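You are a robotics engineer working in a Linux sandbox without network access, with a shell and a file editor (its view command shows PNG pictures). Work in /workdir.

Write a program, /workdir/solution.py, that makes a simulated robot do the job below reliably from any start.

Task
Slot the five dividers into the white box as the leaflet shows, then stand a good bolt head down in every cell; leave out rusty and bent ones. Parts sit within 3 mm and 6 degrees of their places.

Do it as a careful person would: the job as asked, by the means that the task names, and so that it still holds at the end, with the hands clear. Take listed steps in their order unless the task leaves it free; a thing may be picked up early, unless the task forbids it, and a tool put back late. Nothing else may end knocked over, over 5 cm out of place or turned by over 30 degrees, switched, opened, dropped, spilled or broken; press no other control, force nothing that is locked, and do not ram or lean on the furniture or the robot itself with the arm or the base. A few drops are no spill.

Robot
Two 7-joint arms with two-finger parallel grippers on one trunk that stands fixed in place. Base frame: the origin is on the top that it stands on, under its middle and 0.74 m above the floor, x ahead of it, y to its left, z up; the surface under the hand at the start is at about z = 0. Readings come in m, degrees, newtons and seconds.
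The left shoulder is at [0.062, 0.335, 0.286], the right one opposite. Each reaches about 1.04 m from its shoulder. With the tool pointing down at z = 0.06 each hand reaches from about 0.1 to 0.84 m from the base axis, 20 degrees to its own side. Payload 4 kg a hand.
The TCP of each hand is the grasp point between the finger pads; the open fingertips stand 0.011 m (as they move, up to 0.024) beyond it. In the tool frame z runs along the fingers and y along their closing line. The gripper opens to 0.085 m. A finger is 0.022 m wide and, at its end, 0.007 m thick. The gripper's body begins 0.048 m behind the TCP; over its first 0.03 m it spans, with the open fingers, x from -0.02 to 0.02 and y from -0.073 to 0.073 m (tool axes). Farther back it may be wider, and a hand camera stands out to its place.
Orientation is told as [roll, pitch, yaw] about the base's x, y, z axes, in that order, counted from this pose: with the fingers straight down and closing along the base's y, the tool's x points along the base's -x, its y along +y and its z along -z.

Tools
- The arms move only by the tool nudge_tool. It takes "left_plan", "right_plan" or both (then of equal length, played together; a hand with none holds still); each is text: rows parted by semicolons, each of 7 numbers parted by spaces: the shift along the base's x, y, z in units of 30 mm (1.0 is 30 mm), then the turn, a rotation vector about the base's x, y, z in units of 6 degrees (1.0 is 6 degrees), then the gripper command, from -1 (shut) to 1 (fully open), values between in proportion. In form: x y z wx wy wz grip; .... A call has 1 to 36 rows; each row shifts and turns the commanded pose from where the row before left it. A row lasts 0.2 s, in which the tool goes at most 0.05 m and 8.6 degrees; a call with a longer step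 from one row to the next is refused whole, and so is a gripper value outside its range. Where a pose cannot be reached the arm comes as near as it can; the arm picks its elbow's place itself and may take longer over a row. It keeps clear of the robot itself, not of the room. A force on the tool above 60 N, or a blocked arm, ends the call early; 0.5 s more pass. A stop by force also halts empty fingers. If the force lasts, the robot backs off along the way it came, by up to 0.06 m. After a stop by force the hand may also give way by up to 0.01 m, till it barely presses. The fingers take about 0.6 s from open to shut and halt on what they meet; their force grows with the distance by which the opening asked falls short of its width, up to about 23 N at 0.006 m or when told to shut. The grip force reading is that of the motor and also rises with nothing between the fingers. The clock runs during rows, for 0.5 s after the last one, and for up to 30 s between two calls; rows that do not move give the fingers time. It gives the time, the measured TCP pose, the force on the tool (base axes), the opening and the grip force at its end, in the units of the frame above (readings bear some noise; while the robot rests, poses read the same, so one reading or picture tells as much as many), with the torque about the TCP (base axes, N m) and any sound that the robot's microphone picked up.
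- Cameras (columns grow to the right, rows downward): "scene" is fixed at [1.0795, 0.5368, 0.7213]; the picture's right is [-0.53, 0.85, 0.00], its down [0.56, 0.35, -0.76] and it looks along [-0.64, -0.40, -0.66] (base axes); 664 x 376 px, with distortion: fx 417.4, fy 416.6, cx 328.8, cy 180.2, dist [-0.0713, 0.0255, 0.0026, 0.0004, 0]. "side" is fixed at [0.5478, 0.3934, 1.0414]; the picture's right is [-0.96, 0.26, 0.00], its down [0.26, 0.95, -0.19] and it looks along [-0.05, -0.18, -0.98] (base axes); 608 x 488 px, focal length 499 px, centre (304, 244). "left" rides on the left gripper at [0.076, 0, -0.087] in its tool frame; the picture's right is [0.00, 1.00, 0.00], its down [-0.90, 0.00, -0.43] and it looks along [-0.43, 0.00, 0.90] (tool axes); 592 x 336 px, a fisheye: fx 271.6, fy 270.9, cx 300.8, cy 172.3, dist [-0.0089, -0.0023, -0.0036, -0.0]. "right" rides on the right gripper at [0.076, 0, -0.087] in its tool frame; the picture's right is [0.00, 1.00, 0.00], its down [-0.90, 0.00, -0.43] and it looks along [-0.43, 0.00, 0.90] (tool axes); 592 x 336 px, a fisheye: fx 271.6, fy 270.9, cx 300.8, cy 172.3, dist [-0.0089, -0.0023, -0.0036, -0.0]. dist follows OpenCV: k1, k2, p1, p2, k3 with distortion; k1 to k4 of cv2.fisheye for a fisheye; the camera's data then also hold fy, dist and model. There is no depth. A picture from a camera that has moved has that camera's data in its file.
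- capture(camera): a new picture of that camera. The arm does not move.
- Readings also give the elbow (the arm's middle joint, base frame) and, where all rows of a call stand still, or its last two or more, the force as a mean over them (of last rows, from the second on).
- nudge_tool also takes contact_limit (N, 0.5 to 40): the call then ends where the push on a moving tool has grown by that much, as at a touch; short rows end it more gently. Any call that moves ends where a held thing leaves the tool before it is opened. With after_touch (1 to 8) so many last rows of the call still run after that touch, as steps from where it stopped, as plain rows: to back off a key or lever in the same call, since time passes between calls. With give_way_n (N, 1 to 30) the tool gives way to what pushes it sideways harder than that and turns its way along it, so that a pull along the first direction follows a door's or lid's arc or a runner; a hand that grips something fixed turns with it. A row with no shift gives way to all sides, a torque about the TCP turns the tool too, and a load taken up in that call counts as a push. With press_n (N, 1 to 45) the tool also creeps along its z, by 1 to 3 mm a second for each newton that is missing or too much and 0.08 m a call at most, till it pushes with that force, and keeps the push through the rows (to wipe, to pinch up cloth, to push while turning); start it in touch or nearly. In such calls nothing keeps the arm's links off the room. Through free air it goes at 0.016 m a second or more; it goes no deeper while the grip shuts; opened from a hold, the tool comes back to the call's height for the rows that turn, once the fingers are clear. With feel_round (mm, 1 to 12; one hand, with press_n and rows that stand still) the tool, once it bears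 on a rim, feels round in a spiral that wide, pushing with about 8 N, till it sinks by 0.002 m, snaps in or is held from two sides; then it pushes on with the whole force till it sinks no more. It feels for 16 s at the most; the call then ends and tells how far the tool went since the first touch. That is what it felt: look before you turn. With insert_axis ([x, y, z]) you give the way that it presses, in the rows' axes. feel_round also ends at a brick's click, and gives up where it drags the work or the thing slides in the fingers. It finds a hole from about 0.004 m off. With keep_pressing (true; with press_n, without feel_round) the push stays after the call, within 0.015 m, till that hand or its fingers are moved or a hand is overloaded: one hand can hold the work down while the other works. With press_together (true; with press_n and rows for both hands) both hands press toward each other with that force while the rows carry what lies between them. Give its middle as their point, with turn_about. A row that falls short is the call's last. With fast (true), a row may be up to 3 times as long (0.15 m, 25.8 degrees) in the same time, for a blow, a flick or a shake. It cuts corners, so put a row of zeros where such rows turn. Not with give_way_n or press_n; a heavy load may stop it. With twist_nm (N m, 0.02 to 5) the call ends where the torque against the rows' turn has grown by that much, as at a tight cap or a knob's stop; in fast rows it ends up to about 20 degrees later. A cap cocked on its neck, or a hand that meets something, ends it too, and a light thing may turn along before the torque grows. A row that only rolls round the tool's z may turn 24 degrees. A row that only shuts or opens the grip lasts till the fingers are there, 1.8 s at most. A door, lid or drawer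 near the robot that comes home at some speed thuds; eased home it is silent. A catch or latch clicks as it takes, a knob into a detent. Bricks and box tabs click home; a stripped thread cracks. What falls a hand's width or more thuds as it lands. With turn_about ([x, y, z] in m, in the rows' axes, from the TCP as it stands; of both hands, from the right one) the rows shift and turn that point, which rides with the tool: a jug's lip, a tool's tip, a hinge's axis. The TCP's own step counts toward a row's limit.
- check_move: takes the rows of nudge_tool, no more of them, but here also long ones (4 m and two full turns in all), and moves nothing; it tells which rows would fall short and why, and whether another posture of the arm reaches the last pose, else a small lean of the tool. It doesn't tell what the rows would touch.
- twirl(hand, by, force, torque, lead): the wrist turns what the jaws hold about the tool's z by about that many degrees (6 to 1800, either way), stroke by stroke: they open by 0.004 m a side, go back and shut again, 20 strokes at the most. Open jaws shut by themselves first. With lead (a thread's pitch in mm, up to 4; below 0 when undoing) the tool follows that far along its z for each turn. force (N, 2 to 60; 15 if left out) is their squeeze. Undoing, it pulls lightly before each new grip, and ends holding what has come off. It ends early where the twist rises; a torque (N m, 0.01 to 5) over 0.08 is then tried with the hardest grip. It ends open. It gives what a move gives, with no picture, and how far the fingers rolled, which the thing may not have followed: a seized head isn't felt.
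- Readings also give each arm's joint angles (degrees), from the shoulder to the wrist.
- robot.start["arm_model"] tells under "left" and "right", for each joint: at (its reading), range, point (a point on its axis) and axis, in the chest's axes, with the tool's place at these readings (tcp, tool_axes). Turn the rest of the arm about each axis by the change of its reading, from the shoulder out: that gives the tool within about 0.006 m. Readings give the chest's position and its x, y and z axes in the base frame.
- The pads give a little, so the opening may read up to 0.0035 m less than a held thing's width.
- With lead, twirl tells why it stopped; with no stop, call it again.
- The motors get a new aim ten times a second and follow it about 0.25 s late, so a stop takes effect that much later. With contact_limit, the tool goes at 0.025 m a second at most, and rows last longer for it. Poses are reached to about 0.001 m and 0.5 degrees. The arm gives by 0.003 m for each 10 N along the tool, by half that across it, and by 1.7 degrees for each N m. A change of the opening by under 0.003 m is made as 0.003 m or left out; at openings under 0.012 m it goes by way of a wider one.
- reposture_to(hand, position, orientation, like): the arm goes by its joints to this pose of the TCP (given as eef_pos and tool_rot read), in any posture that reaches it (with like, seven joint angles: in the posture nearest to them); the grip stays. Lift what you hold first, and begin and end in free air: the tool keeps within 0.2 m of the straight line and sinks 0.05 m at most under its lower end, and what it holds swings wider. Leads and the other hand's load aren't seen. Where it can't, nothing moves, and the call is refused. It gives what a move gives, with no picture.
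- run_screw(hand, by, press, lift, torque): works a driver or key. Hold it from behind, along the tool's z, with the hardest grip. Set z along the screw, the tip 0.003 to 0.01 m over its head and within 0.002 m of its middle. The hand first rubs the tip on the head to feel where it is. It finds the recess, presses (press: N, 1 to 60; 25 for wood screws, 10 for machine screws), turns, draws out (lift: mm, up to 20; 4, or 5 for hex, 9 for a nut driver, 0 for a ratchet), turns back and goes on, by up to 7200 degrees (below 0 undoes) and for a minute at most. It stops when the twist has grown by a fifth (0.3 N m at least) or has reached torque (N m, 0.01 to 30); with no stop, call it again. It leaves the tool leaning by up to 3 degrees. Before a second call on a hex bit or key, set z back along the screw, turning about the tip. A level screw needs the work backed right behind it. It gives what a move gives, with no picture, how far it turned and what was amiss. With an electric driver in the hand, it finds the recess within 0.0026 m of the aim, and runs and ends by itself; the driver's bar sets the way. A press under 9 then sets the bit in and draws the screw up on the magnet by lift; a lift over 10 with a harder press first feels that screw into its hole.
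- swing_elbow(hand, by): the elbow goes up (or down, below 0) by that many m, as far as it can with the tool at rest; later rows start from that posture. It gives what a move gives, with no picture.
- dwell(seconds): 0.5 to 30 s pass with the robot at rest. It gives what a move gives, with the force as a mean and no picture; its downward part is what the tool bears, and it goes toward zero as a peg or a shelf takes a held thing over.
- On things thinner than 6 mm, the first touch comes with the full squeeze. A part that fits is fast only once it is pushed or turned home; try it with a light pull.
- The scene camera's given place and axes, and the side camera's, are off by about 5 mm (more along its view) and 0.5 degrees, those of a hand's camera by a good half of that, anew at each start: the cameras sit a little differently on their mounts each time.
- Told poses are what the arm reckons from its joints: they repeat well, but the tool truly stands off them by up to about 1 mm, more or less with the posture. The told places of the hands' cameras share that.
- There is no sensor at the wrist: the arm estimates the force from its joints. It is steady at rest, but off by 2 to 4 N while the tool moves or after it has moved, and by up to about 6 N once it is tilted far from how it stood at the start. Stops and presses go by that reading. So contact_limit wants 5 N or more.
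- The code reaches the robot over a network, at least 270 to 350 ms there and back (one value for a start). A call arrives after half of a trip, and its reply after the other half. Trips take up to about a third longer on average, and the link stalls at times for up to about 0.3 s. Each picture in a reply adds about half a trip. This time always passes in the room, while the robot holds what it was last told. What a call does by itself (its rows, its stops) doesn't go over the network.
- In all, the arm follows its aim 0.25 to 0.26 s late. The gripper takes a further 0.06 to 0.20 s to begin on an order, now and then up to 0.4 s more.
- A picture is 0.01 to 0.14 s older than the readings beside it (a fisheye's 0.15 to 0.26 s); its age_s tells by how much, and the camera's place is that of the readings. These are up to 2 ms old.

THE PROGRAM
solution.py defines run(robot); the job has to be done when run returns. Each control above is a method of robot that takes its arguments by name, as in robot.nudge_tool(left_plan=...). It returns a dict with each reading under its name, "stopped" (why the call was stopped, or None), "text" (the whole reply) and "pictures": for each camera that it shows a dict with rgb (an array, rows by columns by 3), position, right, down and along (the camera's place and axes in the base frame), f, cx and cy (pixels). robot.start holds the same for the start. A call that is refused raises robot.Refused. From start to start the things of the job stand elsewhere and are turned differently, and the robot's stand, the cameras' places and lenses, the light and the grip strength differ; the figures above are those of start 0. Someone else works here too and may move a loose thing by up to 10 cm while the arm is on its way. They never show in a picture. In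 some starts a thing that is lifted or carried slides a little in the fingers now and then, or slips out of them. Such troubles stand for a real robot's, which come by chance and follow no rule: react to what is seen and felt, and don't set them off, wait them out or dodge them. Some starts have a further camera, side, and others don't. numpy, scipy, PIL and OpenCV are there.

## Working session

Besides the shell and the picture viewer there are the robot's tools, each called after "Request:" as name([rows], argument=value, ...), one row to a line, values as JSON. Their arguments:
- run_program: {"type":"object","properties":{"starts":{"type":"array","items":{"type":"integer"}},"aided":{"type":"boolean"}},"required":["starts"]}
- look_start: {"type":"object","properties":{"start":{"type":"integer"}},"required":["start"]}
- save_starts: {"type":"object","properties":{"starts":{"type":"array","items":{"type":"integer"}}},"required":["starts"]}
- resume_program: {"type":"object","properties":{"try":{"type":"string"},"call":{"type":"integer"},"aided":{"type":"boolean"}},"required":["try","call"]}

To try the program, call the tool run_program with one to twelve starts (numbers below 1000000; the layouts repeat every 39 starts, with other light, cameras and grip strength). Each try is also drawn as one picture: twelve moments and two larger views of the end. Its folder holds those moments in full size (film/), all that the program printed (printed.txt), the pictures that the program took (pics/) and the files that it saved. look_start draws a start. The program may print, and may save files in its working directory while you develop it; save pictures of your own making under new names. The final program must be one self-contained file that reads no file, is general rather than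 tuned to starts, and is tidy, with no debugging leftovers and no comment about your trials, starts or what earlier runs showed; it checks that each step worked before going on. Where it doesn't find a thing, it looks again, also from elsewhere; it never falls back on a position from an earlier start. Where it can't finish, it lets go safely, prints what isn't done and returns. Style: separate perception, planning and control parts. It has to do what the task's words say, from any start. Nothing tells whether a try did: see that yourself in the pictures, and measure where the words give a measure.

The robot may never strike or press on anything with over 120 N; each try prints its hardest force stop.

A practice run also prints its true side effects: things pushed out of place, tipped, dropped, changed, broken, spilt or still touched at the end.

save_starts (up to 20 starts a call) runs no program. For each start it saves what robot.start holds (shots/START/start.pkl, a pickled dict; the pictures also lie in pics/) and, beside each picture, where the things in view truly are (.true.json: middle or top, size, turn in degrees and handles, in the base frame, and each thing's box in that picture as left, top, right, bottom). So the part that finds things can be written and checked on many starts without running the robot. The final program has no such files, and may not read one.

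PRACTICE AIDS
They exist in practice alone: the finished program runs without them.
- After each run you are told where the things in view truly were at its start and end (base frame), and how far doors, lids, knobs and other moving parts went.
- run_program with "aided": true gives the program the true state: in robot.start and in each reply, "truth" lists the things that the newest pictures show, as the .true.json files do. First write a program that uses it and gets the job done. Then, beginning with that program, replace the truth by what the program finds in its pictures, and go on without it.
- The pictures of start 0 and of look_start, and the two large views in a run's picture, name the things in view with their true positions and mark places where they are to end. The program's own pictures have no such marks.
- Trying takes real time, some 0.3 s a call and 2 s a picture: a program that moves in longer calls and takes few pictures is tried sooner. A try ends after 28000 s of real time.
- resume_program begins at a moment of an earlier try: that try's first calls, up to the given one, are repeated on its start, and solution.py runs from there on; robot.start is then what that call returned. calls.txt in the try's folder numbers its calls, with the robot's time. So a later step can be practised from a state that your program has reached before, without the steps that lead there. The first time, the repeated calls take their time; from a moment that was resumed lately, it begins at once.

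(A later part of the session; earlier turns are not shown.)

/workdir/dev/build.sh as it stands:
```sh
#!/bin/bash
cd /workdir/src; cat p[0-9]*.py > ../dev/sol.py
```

```bash
cd /workdir; cat src/p3a_parts.py src/p3b_stray.py
```

```text
def fit_rack(views, guess, reaches=(16, 10, 5, 2)):
    def shape(values, view):
        return plate_shape(RACK_HALF, RACK_Z, values, view)
    return fit_shape(views, shape, guess, (0.01, 0.01, 0.1), reaches)


POCKET_EDGES = joined([circle(x, y, TRAY_Z, POCKET_RADIUS, 1, "log warm", 12) for x, y in POCKETS])


def fit_tray(views, guess, reaches=(16, 10, 5)):
    def shape(values, view):
        return plate_shape(TRAY_HALF, TRAY_Z, values, view) + [everywhere(POCKET_EDGES.at(level(values)))]

    rough = fit_shape(views, lambda values, view: shape(values, view)[:2], guess, (0.01, 0.01, 0.1), reaches)
    return fit_shape(views, shape, rough.values, (0.003, 0.003, 0.03), (3, 2))


# ======================================================================================
# Perception: dividers
# ======================================================================================

def top_spans(kind):
    """The stretches of a divider's light top edge; the long one's is broken by its slots."""
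    end = DIVIDER_LENGTH[kind] / 2 - CHAMFER[0]
    slots = np.array([-CELL_PITCH, 0.0, CELL_PITCH] if kind == "long" else [])
    return list(zip([-end, *slots + SLOT_MOUTH], [*slots - SLOT_MOUTH, end]))


def top_edges(kind):
    half = DIVIDER_THICKNESS / 2
    return joined([line((a + 0.003, s * half, 0), (b - 0.003, s * half, 0), (0, -s, 0), "log warm", 0.004)
                   for a, b in top_spans(kind) for s in (-1, 1)])


TOP_EDGES = {kind: top_edges(kind) for kind in DIVIDER_LENGTH}


def fit_divider_line(views, slot):
    """The frame `slot`, shifted sideways and turned onto a divider's top edge in the pictures."""
    def shape(values, view):
        return [everywhere(TOP_EDGES["short"].at(slot @ level((0.0, *values))))]
    return slot @ level((0.0, *fit_shape(views, shape, (0, 0), (0.003, 0.02), (4, 2)).values))


def ridge_profile(views, frame, xs):
    """Whether a light, thin top edge shows at each x along a frame's x axis: above 0 if so, 0 if it is hidden."""
    total, count = 0.0, 1e-6
    for view in views:
        left, middle, right = (frame.points(np.c_[xs, np.full((len(xs), 2), (y, 0))]) for y in (-0.003, 0, 0.003))
        light = [view.sample(view.channels["log warm"], view.project(p)) for p in (left, middle, right)]
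        ridge = np.mean([np.tanh(np.maximum(light[1] - light[k], 0) / 25) for k in (0, 2)], 0) - 0.35
        total, count = total + ridge * view.sees(middle), count + view.sees(middle)
    return total / count


SHIFTS = np.linspace(-0.03, 0.03, 121)


def divider_merits(views, frame, kind):
    """For each of SHIFTS along a frame's x axis, how much of a divider's top edge shows there, in metres."""
    step = 0.0005
    xs = np.arange(-0.11, 0.11, step)
    covered = np.any([(xs > a + SHIFTS[:, None]) & (xs < b + SHIFTS[:, None]) for a, b in top_spans(kind)], 0)
    return step * covered @ ridge_profile(views, frame, xs)


def find_racked_dividers(views, rack):
    found = []
    for y in RACK_PITCH * np.arange(-2, 3):
        frame = fit_divider_line(views, level(rack) @ level((0, y, 0), PLATE_Z + DIVIDER_HEIGHT))
        merit, shift, kind = max((merit, shift, kind) for kind in DIVIDER_LENGTH
                                 for merit, shift in zip(divider_merits(views, frame, kind), SHIFTS))
        if merit > 0.02:
            found.append(Part(kind, frame @ level((shift, 0, 0))))
    return found


def find_racked_divider(view, divider):
    """A close look along a divider in the rack; None if it isn't there."""
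    frame = fit_divider_line([view], divider.frame)
    merits = divider_merits([view], frame, divider.kind)
    return Part(divider.kind, frame) if np.interp(0, SHIFTS, merits) > max(0.02, 0.75 * merits.max()) else None


def find_seated_divider(view, goal):
    """The divider in the grooves of `goal`, however high it sits there, or None.
    The camera has to look at its face."""
    def frame(values):
        return goal.frame @ Frame(values[..., :1] * UP, rotation("y", values[..., 1]))

    def shape(values, view):
        return [everywhere(TOP_EDGES[goal.kind].at(frame(values)))]

    guesses = combinations(np.arange(0, 0.04, 0.001), deg(np.arange(-4, 4.1, 1.0)))
    guesses = guesses[np.abs(np.sin(guesses[:, 1])) * DIVIDER_LENGTH[goal.kind] / 2 <= guesses[:, 0] + 0.002]
    guess = best_guess(view, shape, guesses, penalty=0.1 * (guesses[:, 0] > 0.002))
    fit = fit_shape([view], shape, guess, (0.003, 0.03), (2, 2))
    return Part(goal.kind, frame(fit.values)) if fit.share > 0.45 else None


# ======================================================================================
# Perception: bolts
# ======================================================================================

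HEAD_EDGES = rectangle(HEAD_HALF, HEAD_HEIGHT - BOLT_LENGTH, -1, "steel", 0.0015, 0.001)
TIP_EDGES = circle(0, 0, 0, TIP_RADIUS, -1, "blue", 24)


def bolt_shape(frame, view):
    """The head's top face, the shank's two flanks and the far rim of the tip, as the camera sees them."""
    eye = frame.inverse().points(view.position[None])
    toward = eye * [1, 1, 0] / np.linalg.norm(eye[..., :2], axis=-1, keepdims=True)
    side = np.cross(UP, toward)
    head, sight = HEAD_EDGES.points, eye - HEAD_EDGES.points
    nearest = -(head * sight)[..., :2].sum(-1) / ((sight[..., :2] ** 2).sum(-1) + 1e-12)
    passing = head + np.clip(nearest, 0, -head[:, 2] / sight[..., 2])[..., None] * sight
    in_sight = np.linalg.norm(passing[..., :2], axis=-1) > SHANK_RADIUS + 0.001
    sign, depth = combinations((-1, 1), np.arange(0.004, 0.046, 0.003)).T[..., None]
    flanks = Edges(sign * SHANK_RADIUS * side - depth * UP, UP[None], -sign * side, "steel")
    angle = np.linspace(-1, 1, 9)[:, None]
    radial = np.sin(angle) * side - np.cos(angle) * toward
    tip = Edges(TIP_RADIUS * radial, np.cross(UP, radial), -radial, "steel")
    return [(HEAD_EDGES.at(frame), in_sight), everywhere(flanks.at(frame)), everywhere(tip.at(frame))]


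def standing_frame(place, values):
    """A bolt's frame; the values are its tip's x and y in the frame `place`, its yaw, and its lean about x and y."""
    axes = rotation("x", values[..., 3]) @ rotation("y", values[..., 4]) @ rotation("z", values[..., 2])
    return place @ Frame(values[..., :3] * [1, 1, 0], axes)


def shank_points(bolt, length):
    """Points round a bolt's tip, and round its shank this far below."""
    ring = circle(0, 0, 0, SHANK_RADIUS, 1, "steel", 8).points
    return bolt.frame.points(np.vstack([ring, ring - length * UP]))


def find_pocketed_bolt(view, bolt, others):
    """A close look at a bolt in the tray, among the `others` that may stand in the way; None if it isn't there."""
    def distance(part):
        return np.linalg.norm((part.top - view.position)[:2])

    def shape(values, view):
        return bolt_shape(standing_frame(bolt.frame, values), view)

    nearer = [shank_points(other, BOLT_LENGTH - HEAD_HEIGHT) for other in others
              if distance(other) < distance(bolt) - 0.005]
    clear = view.clear & ~view.silhouette(nearer, 1)
    shifts = np.linspace(-0.003, 0.003, 7)
    guess = best_guess(view, shape, combinations(shifts, shifts, deg(np.arange(-90, 90, 6)), [0], [0]), clear)
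    fit = fit_shape([view], shape, guess, (0.003, 0.003, 0.15, 0.007, 0.007), (3, 2, 2), [clear])
    found = Part("bolt", bolt.frame @ level(fit.values[:3]))
    return found if fit.shares[0] > 0.5 and fit.share > 0.5 else None


def find_seated_bolt(view, goal):
    """The bolt in the cell of `goal`, upright or leaning on a wall, or None. The camera has to look
    nearly straight down into the cell, where the tip is bright and the head lies in the shade."""
    def tip_shape(values, view):
        return [everywhere(TIP_EDGES.at(goal.frame @ level(values)))]

    def head_shape(values, view):
        edges, in_sight = bolt_shape(standing_frame(goal.frame, values), view)[0]
        return [(replace(edges, channel="log blue"), in_sight)]

    shifts = np.arange(-0.016, 0.0161, 0.0007)
    guess = best_guess(view, tip_shape, combinations(shifts, shifts, [0]))
    tip = fit_shape([view], tip_shape, guess, (0.002, 0.002, 1e-6), (3, 2))
    x, y, _ = tip.values
    red, _, blue = view.colours(goal.frame.points(0.6 * TIP_EDGES.points + [x, y, 0])).T
    if np.mean((blue > 60) & (blue > 0.75 * red)) < 0.8:
        return None
    leans = deg([0, *range(-22, -11), *range(12, 23)])
    leans = leans[(np.abs(y + BOLT_LENGTH * np.sin(leans)) < CELL_HALF - HEAD_HALF[1] + 0.002) | (leans == 0)]
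    guesses = combinations([x], [y], deg(np.arange(-90, 90, 4)), leans, [0])
    guesses = (guesses[:, None] + combinations([0], [0], [0], deg([-1, 0, 1]), deg([-1, 0, 1]))).reshape(-1, 5)
    guess = best_guess(view, head_shape, guesses, penalty=0.25 * (np.abs(guesses[:, 3]) > deg(6)))
    fit = fit_shape([view], head_shape, guess, (1e-6, 1e-6, 0.15, 0.03, 0.03), (3, 2, 2))
    frame = standing_frame(goal.frame, fit.values)
    if abs(fit.values[3]) < deg(6):
        frame = Frame(frame.points(-0.045 * UP) + 0.045 * UP, rotation("z", frame.yaw))
    foot = goal.frame.inverse().points(frame.points(-BOLT_LENGTH * UP))
    return Part("bolt", frame) if tip.share + fit.share > 1.2 and np.abs(foot[:2]).max() < 0.011 else None


def judge_bolt(views, bolt):
    """The bolt at this place as it really stands, and whether it is a good one. A rusty one shows
    no steel outline, and a bent one shows it best with its tip off to one side."""
    x, y = combinations(*[np.linspace(-0.014, 0.014, 29)] * 2).T
    frames = standing_frame(bolt.frame, np.c_[x, y, 0 * x, -y / BOLT_LENGTH, x / BOLT_LENGTH])
    merits = np.mean([edge_strength(view, edges).mean(-1) for view in views
                      for edges, _ in bolt_shape(frames, view)[1:] + [everywhere(TIP_EDGES.at(frames))]], 0)
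    straight, best = merits[np.hypot(x, y) < 0.0045].max(), merits.max()
    if straight - (best - straight) > 0.5:
        return bolt, True
    return (Part("bolt", frames[merits.argmax()]) if best > 0.5 else bolt), False


def pocket_places(tray):
    """A bolt as it would stand in each pocket."""
    return [Part("bolt", level(tray) @ level((x, y, 0), PLATE_Z + BOLT_LENGTH)) for x, y in POCKETS]


def views_of_tip(views, bolt):
    around = bolt.frame.points(combinations((-0.012, 0.012), (-0.012, 0.012), (0,)))
    return [view for view in views if view.sees(around).all()]


def find_twist(view, grasp):
    """How far a bolt has turned about its own axis between the fingers since it was gripped as `grasp`.
    It may also have slid along the tool's x and z and swung about the closing line."""
    near_side = np.sign(grasp.inverse().points(CAMERA_AT)[1])
    x, y = HEAD_HALF
    foot = line((0.001 - x, near_side * y, -BOLT_LENGTH), (x - 0.001, near_side * y, -BOLT_LENGTH),
                (0, -near_side, 0), "steel", 0.0015)

    def shape(slide, view):
        swing = Frame(PINCH_AT + slide[..., :3], rotation("y", slide[..., 3])) @ Frame(-PINCH_AT, np.eye(3))
        frame = view.tool @ swing @ grasp @ Frame(np.zeros(3), rotation("z", slide[..., 4]))
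        head, _, tip = bolt_shape(frame, view)
        return [head, everywhere(foot.at(frame)), tip]

    clear = np.ones_like(view.clear)
    guesses = combinations(np.arange(-0.004, 0.0041, 0.001), [0], [0, 0.003, 0.005, 0.007, 0.009, 0.011],
                           deg([0, -3, 3, -5, 5, -7, 7, -9, 9, -11, 11]), deg(np.arange(-24, 25, 4)))
    unlikely = np.abs(guesses) @ [20, 0, 8, 0.5, 0.05] + 0.2 * (guesses[:, 3] != 0) + 0.04 * (guesses[:, 2] > 0.002)
    guess = best_guess(view, shape, guesses, clear, unlikely)
    return fit_shape([view], shape, guess, (0.001, 0.0005, 0.0001, deg(0.05), deg(6)), (2, 2), [clear]).values[4]


# ======================================================================================
# Perception: a part that has fallen and lies anyhow
# ======================================================================================

def prism_edges(outline, low, high, step):
    """Points on the edges of a prism along z, as rows of: point, way along, normals of the two faces there."""
    corners = np.c_[outline, np.zeros(len(outline))]
    sides = np.roll(corners, -1, 0) - corners
    normals = np.cross(sides, UP) / np.linalg.norm(sides, axis=1, keepdims=True)
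    rows = []
    for corner, side, normal, before in zip(corners, sides, normals, np.roll(normals, 1, 0)):
        for z, way, other in ((low, side, -UP), (high, side, UP), (low, (high - low) * UP, before)):
            length = np.linalg.norm(way)
            shares = (np.arange(round(length / step)) + 0.5) / max(round(length / step), 1)
            rows += [(corner + z * UP + share * way, way / length, normal, other) for share in shares]
    return np.array(rows)


@cache
def wireframe(kind):
    """A part's `prism_edges`, and points well inside its outline, both counted from its middle."""
    half = HEIGHT[kind] / 2
    if kind == "bolt":
        neck, corners = HEAD_HEIGHT - half, np.multiply(HEAD_HALF, [(-1, -1), (1, -1), (1, 1), (-1, 1)])
        edges = np.vstack([prism_edges(circle(0, 0, 0, SHANK_RADIUS, 1, "", 12).points[:, :2], neck, half, 0.006),
                           prism_edges(corners, -half, neck, 0.005)])
        inside = np.vstack([combinations([0], [0], np.linspace(neck + 0.004, half - 0.004, 8)),
                            combinations((-0.009, 0, 0.009), [0], [neck - 0.004])])
    else:
        end, side = DIVIDER_LENGTH[kind] / 2, DIVIDER_THICKNESS / 2
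        slot = [(side, half), (side, 0), (-side, 0), (-side, half)]
        outline = [(-end, half), (-end, -half), (end, -half), (end, half)]
        outline += [(x + dx, y) for x in SLOTS[kind][::-1] for dx, y in slot]
        edges = prism_edges(outline, -side, side, 0.011) @ rotation("x", np.pi / 2 * (-1 if kind == "long" else 1))
        inside = combinations(np.unique(SLOTS[kind][:, None] + [-0.0225, -0.0105, 0.0105, 0.0225]), [0],
                              np.linspace(0.007 - half, half - 0.007, 4))
    return edges.astype(np.float32), inside.astype(np.float32)


def known_steel(view, scene):
    """Mask of the pixels that look like steel anyway: the white outside of the box, and the standing bolts,
    of which only the upper part shows between the dividers."""
    box, bodies = level(scene.places["box"], RIM_Z), []
    outside, opening = Block(box, RIM_OUTER, RIM_Z - NEST_Z), Block(box, np.subtract(RIM_INNER, 0.003), 0)
    for bolt in (part for part in scene.parts if part.kind == "bolt"):
        if outside.distance(bolt.middle) < -0.01:
            bodies.append(shank_points(bolt, 0.6 * BOLT_LENGTH))
        else:
            bodies += [shank_points(bolt, BOLT_LENGTH), bolt.blocks[1].corners]
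    return view.silhouette(bodies, 3) | view.silhouette([outside.corners], 3) & ~view.silhouette([opening.corners])


class Sight:
    """A view laid flat on a `grid` on the table, with what speaks for a part of some kind at each place.
    An edge is a complex number with twice its angle, so that it does not matter which side is brighter.
    `fill` tells what may lie inside the part's outline, and `top` what may be one of its upward faces."""

    def __init__(self, view, kind, scene, grid):
        self.eye, self.low = view.position.astype(np.float32), grid[0, 0].astype(np.float32)
        self.step, self.size = float(grid[0, 1, 0] - grid[0, 0, 0]), len(grid)
        self.seen = cv2.erode(view.from_above(view.clear, grid, 0), np.ones((5, 5))) > 0.99
        rgb = view.from_above(cv2.GaussianBlur(view.rgb, (0, 0), 0.6), grid, 0)
        red, green, blue = np.moveaxis(rgb, 2, 0)
        self.light, grey = 100 * np.log(rgb + 20), (blue + 5) / (red + 5)
        if kind == "bolt":
            steel = np.clip(np.min([(grey - 0.78) / 0.15, (1.3 - grey) / 0.15, (blue - 45) / 20], 0), -1, 1)
            known = view.from_above(known_steel(view, scene), grid, 0) > 0.3
            self.edges = self._edges(40 * steel[..., None]) * ~known
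            self.fill, self.top = 0.5 * self.seen * np.minimum(steel, ~known), np.zeros_like(steel)
        else:
            self.edges = self._unexplained(self._edges(self.light), scene)
            busy = np.maximum((grey - 0.72) / 0.1, 2 * cv2.blur(np.abs(self.edges), (5, 5)))
            dull = np.maximum((130 - green) / 30, (grey - 0.7) / 0.1)
            self.fill = -0.4 * self.seen * np.clip(busy, 0, 1)
            self.top = -0.3 * self.seen * np.clip(cv2.erode(dull, np.ones((5, 5))), 0, 1)
        self.blur(0.002)

    def _edges(self, image):
        gx, gy = (cv2.Sobel(image, cv2.CV_32F, dx, 1 - dx).reshape(image.shape) for dx in (1, 0))
        edges = ((gy - 1j * gx) ** 2).mean(-1) / (8000 * self.step) ** 2
        return self.seen * edges / (np.abs(edges) + 6 ** 2)

    def _unexplained(self, edges, scene):
        """The edges without those that the known things account for."""
        known = np.zeros((*edges.shape, 2), np.float32)
        for block in scene.plates + scene.upright:
            corners = np.rint(self.flat(block.corners)).astype(int)
            for start, end in (corners[[i, i + k]] for i in range(8) for k in (1, 2, 4) if not i & k):
                way = complex(*(end - start))
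                if abs(way) * self.step > 0.008:
                    way = (way / abs(way)) ** 2
                    cv2.line(known, start, end, (way.real, way.imag), round(0.005 / self.step))
        return edges * (edges.real * known[..., 0] + edges.imag * known[..., 1] < 0.7 * np.abs(edges))

    def blur(self, width):
        """Let each edge count this far to either side."""
        real, imag = (cv2.GaussianBlur(part, (0, 0), width / self.step) for part in (self.edges.real, self.edges.imag))
        self.blurred = ((real - 1j * imag) * np.hypot(1, width / 0.0015)).astype(np.complex64)

    def flat(self, points):
        stretch = self.eye[2] / (self.eye[2] - points[..., 2:])
        return (self.eye[:2] - self.low + (points[..., :2] - self.eye[:2]) * stretch) / self.step

    def at(self, image, points):
        index = np.clip(np.rint(self.flat(points)).astype(np.int32), 0, self.size - 1)
        return image[index[..., 1], index[..., 0]]

    def support(self, points, ways):
        """How clearly an edge runs through each point in the given way (-1..1)."""
        way = ways[..., :2] + (points[..., :2] - self.eye[:2]) * ways[..., 2:] / (self.eye[2] - points[..., 2:])
        way = way[..., 0] + 1j * way[..., 1]
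        return np.minimum((self.at(self.blurred, points) * way * way).real / (np.abs(way) ** 2 + 0.01), 1)

    def rays(self):
        """The lines of sight to both ends of each long, straight edge."""
        image = np.clip(self.light[..., 1] - 310, 0, 255).astype(np.uint8)
        ends = cv2.createLineSegmentDetector().detect(image)[0].reshape(-1, 2, 2)
        ends = ends[np.linalg.norm(ends[:, 1] - ends[:, 0], axis=1) * self.step > 0.022]
        return np.dstack([self.low + self.step * ends, np.zeros((len(ends), 2))]) - self.eye


def divider_guesses(sights, kind, centre, half, random, count=40000):
    """Random frames of a divider's middle that put one of its long edges on a line that two views agree on."""
    lines = []
    for (first, rays), (second, others) in permutations([(sight, sight.rays()) for sight in sights], 2):
        planes = np.cross(others[:, 0], others[:, 1])
        depths = planes @ (second.eye - first.eye) / (rays @ planes.T + 1e-12)
        ends = first.eye + np.einsum("ikj,ikc->ijkc", depths, rays).reshape(-1, 2, 3)
        lines.append(ends[(np.abs(ends - [*centre[:2], 0.061]) < [half + 0.03, half + 0.03, 0.064]).all((1, 2))])
    ends = np.vstack(lines)
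    lengths = np.linalg.norm(ends[:, 1] - ends[:, 0], axis=1)
    ways = (ends[:, 1] - ends[:, 0]) / lengths[:, None]
    points = ends[:, :1] + np.linspace(0.05, 0.95, 8)[:, None] * (ends[:, 1:] - ends[:, :1])
    support = np.sort([sight.support(points, ways[:, None]).mean(1) for sight in sights], 0)[1:].mean(0)
    weights = np.maximum(support, 0) ** 6 * lengths ** 2 * (lengths < DIVIDER_LENGTH[kind] + 0.015) + 1e-20
    chosen = random.choice(len(ends), count, p=weights / weights.sum())
    across = np.cross(ways[chosen], random.normal(size=(count, 3)))
    across /= np.linalg.norm(across, axis=1, keepdims=True)
    along = (DIVIDER_LENGTH[kind] - 0.005 - lengths[chosen]) / 2 * np.clip(random.uniform(-1.5, 1.5, count), -1, 1)
    middles = np.c_[along, np.zeros(count), random.choice([-0.5, 0.5], count) * DIVIDER_HEIGHT]
    axes = np.stack([ways[chosen], across, np.cross(ways[chosen], across)], -1)
    return Frame(ends[chosen].mean(1), axes) @ Frame(middles, np.eye(3))


def bolt_guesses(sights, centre, half, random, count=20000):
    """Random frames of a bolt's middle at points that look like steel from all sides."""
    points = random.uniform([*centre[:2] - half, 0.003], [*centre[:2] + half, 0.1], (50 * count, 3))
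    weights = np.maximum(np.mean([sight.at(sight.fill, points) for sight in sights], 0, float), 0) ** 4 + 1e-12
    chosen = random.choice(len(points), count, p=weights / weights.sum())
    return Frame(points[chosen], Rotation.random(count, random).as_matrix())


def stray_merits(sights, kind, scene, frames):
    """How well a part with its middle at each of the frames fits the views, and could rest there."""
    frames = Frame(frames.origin.astype(np.float32), frames.axes.astype(np.float32))
    edges, inside = wireframe(kind)
    local, ways, first, second = np.moveaxis(edges, 1, 0)
    points, ways, inside = (frames.points(local), frames.directions(ways), frames.points(inside))
    first_up, second_up = (frames.axes[:, 2] @ normals.T > 0.7 for normals in (first, second))

    def mean_where(chosen, values):
        return np.bincount(np.nonzero(chosen)[0], values, len(chosen)) / np.maximum(chosen.sum(1), 1)

    outline, weights, colour = 0.0, 0.0, 0.0
    for sight in sights:
        eye = np.einsum("fij,fi->fj", frames.axes, sight.eye - frames.origin)
        shows = (eye @ first.T > (local * first).sum(1)) != (eye @ second.T > (local * second).sum(1))
        face_on = 1.0
        if kind != "bolt":
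            shows |= first_up
            face_on = np.clip(4 * np.abs(eye[:, 1]) / np.linalg.norm(eye, axis=1) - 0.6, 0, 1)
        outline = outline + (0.7 + face_on) * mean_where(shows, sight.support(points[shows], ways[shows]))
        weights = weights + 0.7 + face_on
        colour = colour + face_on * sight.at(sight.fill, inside).mean(1)
        colour = colour + mean_where(first_up | second_up, sight.at(sight.top, points[first_up | second_up]))
    lowest, highest = scene.ground(points)
    sunk = np.clip((lowest - points[..., 2] - 0.002) / 0.004, 0, 1).mean(1)
    afloat = np.clip(((points[..., 2] - highest).min(1) - 0.003) / 0.015, 0, 1)
    return outline / weights + colour / len(sights) - sunk - 0.3 * afloat - (scene.aside(frames.origin) > 0.15)


def find_stray(views, kind, scene, centre, half, step):
    """The pose, in a square round `centre`, in which a part fits the views best, and its merit.
    Random guesses are bred, the best of each round having ever closer offspring."""
    sights = [Sight(view, kind, scene, ground_grid(centre[:2], (half + 0.13,) * 2, step)) for view in views]
    random, brood = np.random.default_rng(0), 3000
    if kind == "bolt":
        frames, spread = bolt_guesses(sights, centre, half, random), (0.3, 0.3, 0.7)
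    else:
        frames, spread = divider_guesses(sights, kind, centre, half, random), (0.3, 0.1, 0.1)
    flips = Rotation.from_rotvec(np.pi * np.vstack([np.zeros((9, 3)), np.eye(3)])).as_matrix()
    for size, parents in zip(np.geomspace(1, 0.03, 15), np.geomspace(600, 8, 15).astype(int)):
        for sight in sights:
            sight.blur(0.0006 + 0.0014 * size)
        merits = np.concatenate([stray_merits(sights, kind, scene, frames[first:first + brood])
                                 for first in range(0, len(frames.origin), brood)])
        change = size * random.normal(size=(brood, 6)) * random.uniform(0.2, 1, (brood, 1))
        turns = Rotation.from_rotvec(change[:, 3:] * spread).as_matrix() @ random.choice(flips, brood)
        change[:parents], turns[:parents] = 0, np.eye(3)
        frames = frames[np.resize(np.argsort(-merits)[:parents], brood)] @ Frame(0.008 * change[:, :3], turns)
    return Part(kind, frames[0] @ level((0, 0, 0), HEIGHT[kind] / 2)), float(merits.max())
```

```bash
cd /workdir; cat src/p1_view.py src/p2_fit.py
```

```text
# ======================================================================================
# Perception: pictures
# ======================================================================================

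@dataclass
class Calibration:
    """A camera's error on its mount in its own axes (shift, turn), and the gains that take out its colour cast."""
    mount: tuple = (0.0,) * 6
    gains: tuple = (1.0,) * 3


class View:
    """One picture and its camera. `tool` and `opening` tell of the hand that the camera rides on, if it does."""

    def __init__(self, picture, calibration=None, tool=None, opening=FULL_OPENING):
        calibration = calibration or Calibration()
        self.rgb = picture["rgb"] * np.array(calibration.gains, np.float32)
        self.focal = np.array([picture["f"], picture.get("fy", picture["f"])])
        self.centre = np.array([picture["cx"], picture["cy"]])
        self.fisheye = picture.get("model") == "fisheye"
        self.dist = np.array(picture.get("dist", np.zeros(5)), float)
        self.told_position = np.array(picture["position"], float) if tool is None else tool.points(CAMERA_AT)
        u, _, vt = np.linalg.svd(np.array([picture[k] for k in ("right", "down", "along")], float).T)
        self.told_axes = u @ vt
        self.tool, self.opening = tool, opening
        self.remount(calibration.mount)
        red, green, blue = np.moveaxis(self.rgb, 2, 0)
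        self.channels = {
            "blue": blue,
            "log blue": 100 * np.log(blue + 20),
            "log warm": 100 * np.log((red + green) / 2 + 20),
            "steel": blue - 0.55 * red,
        }
        self.clear = self._clear_pixels()

    def remount(self, mount):
        self.position = self.told_position + self.told_axes @ mount[:3]
        self.axes = self.told_axes @ Rotation.from_rotvec(mount[3:]).as_matrix()

    def project(self, points):
        q = (np.asarray(points, float) - self.position) @ self.axes
        x, y, z, k = q[..., 0], q[..., 1], q[..., 2], self.dist
        if self.fisheye:
            r = np.hypot(x, y) + 1e-12
            t = np.minimum(np.arctan2(r, z), 1.5)
            gain = t * np.polyval([k[3], k[2], k[1], k[0], 1.0], t * t) / r
            u, v = x * gain, y * gain
        else:
            x, y = (np.clip(a / np.maximum(z, 1e-6), -1.5, 1.5) for a in (x, y))
            r2 = x * x + y * y
            gain = np.polyval([k[4], k[1], k[0], 1.0], r2)
            u = x * gain + 2 * k[2] * x * y + k[3] * (r2 + 2 * x * x)
            v = y * gain + 2 * k[3] * x * y + k[2] * (r2 + 2 * y * y)
        return np.stack([u, v], -1) * self.focal + self.centre

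    def silhouette(self, bodies, margin=0):
        """Mask of the pixels that convex bodies, each given by its corners, cover."""
        mask = np.zeros(self.rgb.shape[:2], np.uint8)
        for body in bodies:
            hull = cv2.convexHull(np.round(self.project(body) * 16).astype(np.int32))
            cv2.fillConvexPoly(mask, hull, 1, shift=4)
        if margin:
            mask = cv2.dilate(mask, cv2.getStructuringElement(cv2.MORPH_ELLIPSE, (2 * margin + 1,) * 2))
        return mask > 0

    def _clear_pixels(self):
        """Pixels that show the room: neither the black round a fisheye's disc nor the own fingers."""
        rows, cols = self.rgb.shape[:2]
        clear = np.zeros((rows, cols), bool)
        clear[2:-2, 2:-2] = True
        if self.fisheye:
            v, u = np.mgrid[:rows, :cols]
            clear &= np.hypot(u - self.centre[0], v - self.centre[1]) < 0.485 * cols
        if self.tool is not None:
            clear &= ~self.silhouette([self.tool.points(body) for body in hand_bodies(self.opening)], 3)
        return clear

    def sample(self, image, pixels):
        return map_coordinates(image, [pixels[..., 1], pixels[..., 0]], order=1, cval=0.0, output=float)

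    def sees(self, points, clear=None):
        clear = self.clear if clear is None else clear
        return self.sample(clear.astype(np.float32), self.project(points)) > 0.99

    def colours(self, points):
        pixels = self.project(points)
        return np.stack([self.sample(self.rgb[..., c], pixels) for c in range(3)], -1)

    def from_above(self, image, grid, z):
        """The image as it would look from straight above if all of it lay at height z."""
        pixels = self.project(np.dstack([grid, np.full(grid.shape[:2], z)])).astype(np.float32)
        return cv2.remap(image.astype(np.float32), pixels[..., 0], pixels[..., 1], cv2.INTER_LINEAR)


def fingertip_reach(opening):
    """How far the fingertips stand beyond the TCP; they swing back as they open."""
    link = 0.0571
    return FINGER_REACH - link + np.sqrt(link ** 2 - (opening / 2 - 0.005) ** 2)


def hand_bodies(opening):
    """Convex pieces that cover the fingers and the palm, in the tool frame."""
    tip, gap = fingertip_reach(opening), opening / 2
    bodies = [combinations((-0.02, 0.022), (-0.04, 0.04), (-0.07, -0.056))]
    for side in (-1, 1):
        end = combinations((-0.011, 0.011), (side * gap, side * (gap + 0.008)), (tip,))
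        root = combinations((-0.011, 0.011), (side * gap, side * (gap + 0.016)), (tip - 0.038, tip - 0.02))
        knuckle = combinations((-0.019, 0.019), (side * (gap + 0.002), side * (gap + 0.033)), (tip - 0.038,))
        palm = combinations((-0.019, 0.019), (side * 0.004, side * 0.075), (-0.07,))
        bodies += [np.vstack([end, root]), np.vstack([knuckle, palm])]
    return bodies


# ======================================================================================
# Perception: finding outlines
# ======================================================================================

@dataclass
class Edges:
    """Points on a thing's edges: along which way each edge runs, and to which side it is brighter."""
    points: np.ndarray
    along: np.ndarray
    bright: np.ndarray
    channel: str

    def at(self, frame):
        return Edges(frame.points(self.points), frame.directions(self.along), frame.directions(self.bright),
                     self.channel)


def joined(pieces):
    return Edges(*(np.vstack([getattr(p, name) for p in pieces]) for name in ("points", "along", "bright")),
                 pieces[0].channel)


def line(start, end, bright, channel, step):
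    start, end = np.array(start, float), np.array(end, float)
    length = np.linalg.norm(end - start)
    count = max(1, round(length / step))
    share = (np.arange(count)[:, None] + 0.5) / count
    ones = np.ones((count, 1))
    return Edges(start + share * (end - start), ones * (end - start) / length, ones * bright, channel)


def rectangle(half, z, outward, channel, step, inset=0.0):
    """`outward` is 1 if the outside is the brighter side, -1 if the inside is."""
    (a, b), (ai, bi) = half, (half[0] - inset, half[1] - inset)
    sides = [line((-ai, s * b, z), (ai, s * b, z), (0, s * outward, 0), channel, step) for s in (-1, 1)]
    sides += [line((s * a, -bi, z), (s * a, bi, z), (s * outward, 0, 0), channel, step) for s in (-1, 1)]
    return joined(sides)


def circle(x, y, z, radius, outward, channel, count):
    angle = 2 * np.pi * np.arange(count) / count
    radial = np.stack([np.cos(angle), np.sin(angle), 0 * angle], 1)
    return Edges([x, y, z] + radius * radial, np.cross(UP, radial), outward * radial, channel)


def ground_grid(centre, half, step):
    xs, ys = (c + np.arange(-round(h / step), round(h / step) + 1) * step for c, h in zip(centre, half))
    return np.dstack(np.meshgrid(xs, ys))


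DIRECTIONS = 24
CROSS = cv2.getStructuringElement(cv2.MORPH_CROSS, (3, 3))


def edge_maps(view, grid, z, channel):
    """For each of DIRECTIONS ways, how clearly the plane at height z grows brighter that way (0..1)."""
    image = view.from_above(cv2.GaussianBlur(view.channels[channel], (0, 0), 0.6), grid, z)
    seen = cv2.erode(view.from_above(view.clear, grid, z), np.ones((3, 3))) > 0.99
    gx, gy = (cv2.Sobel(image, cv2.CV_32F, dx, 1 - dx) / 4 for dx in (1, 0))
    size = np.hypot(gx, gy) + 1e-3
    weight = seen * size ** 2 / (size ** 2 + 18 ** 2)
    maps = []
    for angle in 2 * np.pi * np.arange(DIRECTIONS) / DIRECTIONS:
        cosine = np.maximum((gx * np.cos(angle) + gy * np.sin(angle)) / size, 0)
        maps.append(cv2.dilate((weight * cosine ** 8).astype(np.float32), CROSS))
    return maps


def match_outline(view, outline, centre, half, step, yaws):
    """How well a list of level Edges fits at each yaw and at each place of a grid (0..1)."""
    pad = int(max(np.linalg.norm(e.points[:, :2], axis=1).max() for e in outline) / step) + 2
    grid = ground_grid(centre, np.add(half, pad * step), step)
    rows, cols = grid.shape[0] - 2 * pad, grid.shape[1] - 2 * pad
    score = np.zeros((len(yaws), rows, cols), np.float32)
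    for edges in outline:
        maps = edge_maps(view, grid, edges.points[0, 2], edges.channel)
        for layer, yaw in zip(score, yaws):
            turned = edges.at(level((0, 0, yaw)))
            ways = np.arctan2(turned.bright[:, 1], turned.bright[:, 0]) * DIRECTIONS / (2 * np.pi)
            total = np.zeros_like(layer)
            for (i, j), way in zip(np.round(turned.points[:, :2] / step).astype(int) + pad, ways):
                total += maps[round(way) % DIRECTIONS][j:j + rows, i:i + cols]
            layer += total / (len(ways) * len(outline))
    return score, grid[pad:-pad, pad:-pad]


def rough_outline(name):
    """A coarse outline of the box, the rack or the tray; all three look the same after half a turn."""
    if name == "box":
        return [rectangle(np.subtract(RIM_INNER, 0.001), RIM_Z, 1, "log blue", 0.014, 0.004),
                rectangle(np.add(RIM_OUTER, 0.001), RIM_Z, -1, "log blue", 0.014, 0.004)]
    if name == "rack":
        top, reach = PLATE_Z + DIVIDER_HEIGHT, DIVIDER_LENGTH["short"] / 2
        sides = [line((-reach, y + s * 0.0025, top), (reach, y + s * 0.0025, top), (0, -s, 0), "log warm", 0.025)
                 for y in RACK_PITCH * np.arange(-2, 3) for s in (-1, 1)]
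        return [rectangle(RACK_HALF, RACK_Z / 2, 1, "log warm", 0.016), joined(sides)]
    tips = [circle(x, y, PLATE_Z + BOLT_LENGTH, SHANK_RADIUS, -1, "log blue", 4) for x, y in POCKETS]
    return [rectangle(TRAY_HALF, TRAY_Z / 2, 1, "log warm", 0.016), joined(tips)]


def find_roughly(name, views, centre, half, step, taken=()):
    """The best place (x, y, yaw) for a thing, away from the `taken` places, and how well it fits there."""
    yaws = deg(np.arange(0, 180, 3))
    slack = 2 * round(0.007 / step) + 1
    votes, best = 0.0, 0.0
    for view in views:
        score, grid = match_outline(view, rough_outline(name), centre, half, step, yaws)
        loose = maximum_filter(score, (3, slack, slack), mode=("wrap", "nearest", "nearest"))
        votes = votes + loose ** 4 + 0.3 * score ** 4
        best = np.maximum(best, loose)
    for other in taken:
        votes[:, np.linalg.norm(grid - other[:2], axis=2) < 0.145] = 0
    k, j, i = np.unravel_index(votes.argmax(), votes.shape)
    return np.array([*grid[j, i], yaws[k]]), float(best[k, j, i])


# ======================================================================================
# Perception: fitting shapes to a fraction of a pixel
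# ======================================================================================

LEAST_STEP = {"blue": 10.0, "log blue": 7.0, "log warm": 5.0, "steel": 4.0}


def trace_edges(view, edges, usable, reach, clear=None):
    """Look across each expected edge point for the real edge, up to `reach` pixels away.
    Gives the pixels found, the directions looked in, and which points were in sight and found."""
    pixels = view.project(edges.points)
    along = view.project(edges.points + 1e-3 * edges.along) - pixels
    along /= np.linalg.norm(along, axis=1, keepdims=True) + 1e-12
    across = along[:, ::-1] * [-1, 1]
    brighter = view.project(edges.points + 1e-3 * edges.bright) - pixels
    across *= np.sign((brighter * across).sum(1, keepdims=True))
    steps = np.arange(-reach - 1.5, reach + 1.51, 0.25)
    lines = pixels[:, None] + steps[None, :, None] * across[:, None]
    image = view.channels[edges.channel]
    profile = np.mean([view.sample(image, lines + k * along[:, None]) for k in (-1, 0, 1)], 0)
    slope = 4 * gaussian_filter1d(profile, 2.0, axis=1, order=1, mode="nearest")
    open_air = view.sample((view.clear if clear is None else clear).astype(np.float32), lines) > 0.99
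    peak = (slope[:, 1:-1] >= slope[:, :-2]) & (slope[:, 1:-1] > slope[:, 2:]) & open_air[:, 1:-1]
    merit = peak * slope[:, 1:-1] * (np.abs(steps[1:-1]) <= reach) / (1 + (steps[1:-1] / reach) ** 2)
    rows, best = np.arange(len(pixels)), merit.argmax(1) + 1
    low, top, high = (slope[rows, best + k] for k in (-1, 0, 1))
    offset = steps[best] + 0.125 * np.clip((high - low) / (2 * top - low - high + 1e-9), -1, 1)
    in_sight = usable & open_air[:, np.abs(steps) <= 1.5].all(1)
    found = in_sight & (merit.max(1) > 0) & (top > LEAST_STEP[edges.channel])
    return pixels + offset[:, None] * across, across, in_sight, found


@dataclass
class Fit:
    values: np.ndarray
    shares: np.ndarray
    counts: np.ndarray

    @property
    def share(self):
        """The share of the edge points in sight that lie on real edges."""
        return float(self.shares @ self.counts / max(self.counts.sum(), 1))

    @property
    def weakest(self):
        """The same for the weakest group of edges."""
        return float(min(self.shares[self.counts >= 8], default=0.0))


def fit_shape(views, shape, guess, spread, reaches, clears=None):
    """Adjust the values of `shape(values, view)`, a list of (Edges, usable), to the pictures.
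    `spread` is how far each value may be off its guess; `reaches` narrow the search, in pixels."""
    guess, spread = np.array(guess, float), np.array(spread, float)
    clears = clears or [None] * len(views)
    values = guess.copy()

    def trace(reach):
        return [[trace_edges(view, edges, usable, reach, clear) for edges, usable in shape(values, view)]
                for view, clear in zip(views, clears)]

    def misses(trial, traces):
        return [[((view.project(edges.points) - pixels) * across).sum(1)
                 for (edges, _), (pixels, across, _, _) in zip(shape(trial, view), traced)]
                for view, traced in zip(views, traces)]

    for reach in reaches:
        traces = trace(reach)
        found = np.concatenate([t[3] for traced in traces for t in traced])

        def flat(trial):
            return np.concatenate([m for per_view in misses(trial, traces) for m in per_view])[found]

        miss = flat(values)
        jacobian = np.stack([(flat(values + 0.01 * step) - miss) / 0.01 for step in np.diag(spread)], 1)
        shift, drift = np.zeros(len(values)), (values - guess) / spread
        for tolerance in np.geomspace(reach, max(0.4, reach / 8), 8):
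            weight = 1 / (1 + ((miss + jacobian @ shift) / tolerance) ** 2) ** 2
            shift = -np.linalg.solve(jacobian.T @ (weight[:, None] * jacobian) + np.eye(len(values)),
                                     jacobian.T @ (weight * miss) + drift)
        values = values + shift * spread
    traces = trace(2.0)
    hits = np.sum([[(t[3] & (np.abs(m) < 1.0)).sum() for t, m in zip(traced, per_view)]
                   for traced, per_view in zip(traces, misses(values, traces))], 0)
    counts = np.sum([[t[2].sum() for t in traced] for traced in traces], 0)
    return Fit(values, hits / np.maximum(counts, 1), counts)


def edge_strength(view, edges, clear=None):
    """How much brighter the picture is on the bright side of each edge point (-1..1, 0 if hidden)."""
    pixels = view.project(edges.points)
    across = view.project(edges.points + 1e-3 * edges.bright) - pixels
    across *= 1.3 / (np.linalg.norm(across, axis=-1, keepdims=True) + 1e-12)
    image = view.channels[edges.channel]
    step = view.sample(image, pixels + across) - view.sample(image, pixels - across)
    return np.tanh(step / (6 * LEAST_STEP[edges.channel])) * view.sees(edges.points, clear)


def best_guess(view, shape, guesses, clear=None, penalty=0.0):
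    """Of many guesses, one a row, the one whose edges lie best on those of the picture."""
    merit = np.mean([(edge_strength(view, edges, clear) * usable).sum(-1) / np.maximum(usable.sum(-1), 1)
                     for edges, usable in shape(guesses, view)], 0)
    return guesses[np.argmax(merit - penalty)]


def everywhere(edges):
    return edges, np.ones(edges.points.shape[:-1], bool)


def facing(view, edges, outward=1):
    """How far the camera stands on the outer side of each edge point."""
    return outward * ((view.position - edges.points) * edges.bright).sum(1)


RIM_EDGES = (rectangle(RIM_INNER, RIM_Z, 1, "blue", 0.004, 0.004),
             rectangle(RIM_OUTER, RIM_Z, -1, "blue", 0.004, 0.004))


def box_shape(values, view):
    """The white rim. Its outer edge counts only where the white wall below it is out of sight."""
    inner, outer = (edges.at(level(values)) for edges in RIM_EDGES)
    return [everywhere(inner), (outer, facing(view, outer, -1) < -0.003)]


def plate_shape(half, height, values, view):
    """A dark plate against the table: its foot on the near sides, its top on the far sides.
    The sides along x and those along y count apart."""
    sides = rectangle(half, 0.0, 1, "log warm", 0.006, 0.004)
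    edges = sides.at(level(values))
    edges.points[:, 2] = height * (facing(view, edges) < 0)
    return [(edges, sides.along[:, axis] > 0.5) for axis in (0, 1)]


def fit_box(views, guess, reaches=(16, 10, 5, 2)):
    return fit_shape(views, box_shape, guess, (0.01, 0.01, 0.1), reaches)


def calibrate_camera(views, box):
    """From pictures of the box's white rim taken all round: the fit of the box and the camera's calibration."""
    def shape(values, view):
        view.remount(values[3:])
        return box_shape(values[:3], view)

    spread = [0.02, 0.02, 0.1] + [0.003] * 3 + [0.006] * 3
    fit = fit_shape(views, shape, [*box, 0, 0, 0, 0, 0, 0], spread, (16, 12, 6, 3, 2, 2))
    rim = rectangle(np.add(RIM_INNER, RIM_OUTER) / 2, RIM_Z, 1, "blue", 0.004, 0.004).at(level(fit.values)).points
    white = np.median(np.vstack([view.colours(rim) for view in views]), 0)
    return fit, Calibration(tuple(fit.values[3:]), tuple(220 / np.maximum(white, 50)))
```

```bash
cd /workdir/dev; ./build.sh; cat sol.py dbg.py inj.py > ../solution.py; echo "_P = {'long': 0.08, 'short': 0.08, 'bolt': 0.22}; _WINDOW = (1.5, 3.2); MOST_FAILURES = 7" >> ../solution.py; python -m pyflakes sol.py 2>&1 | head; awk 'length>120' sol.py | wc -l; ls ../runs | tail -5; df -h /workdir | tail -1; du -sh ../runs
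```

```text
python3.13: No module named pyflakes
0
015_start1
015_start3
015_start36
015_start37
015_start38
/dev/vda        252G   10G   72G  13% /
6.5G	../runs
```

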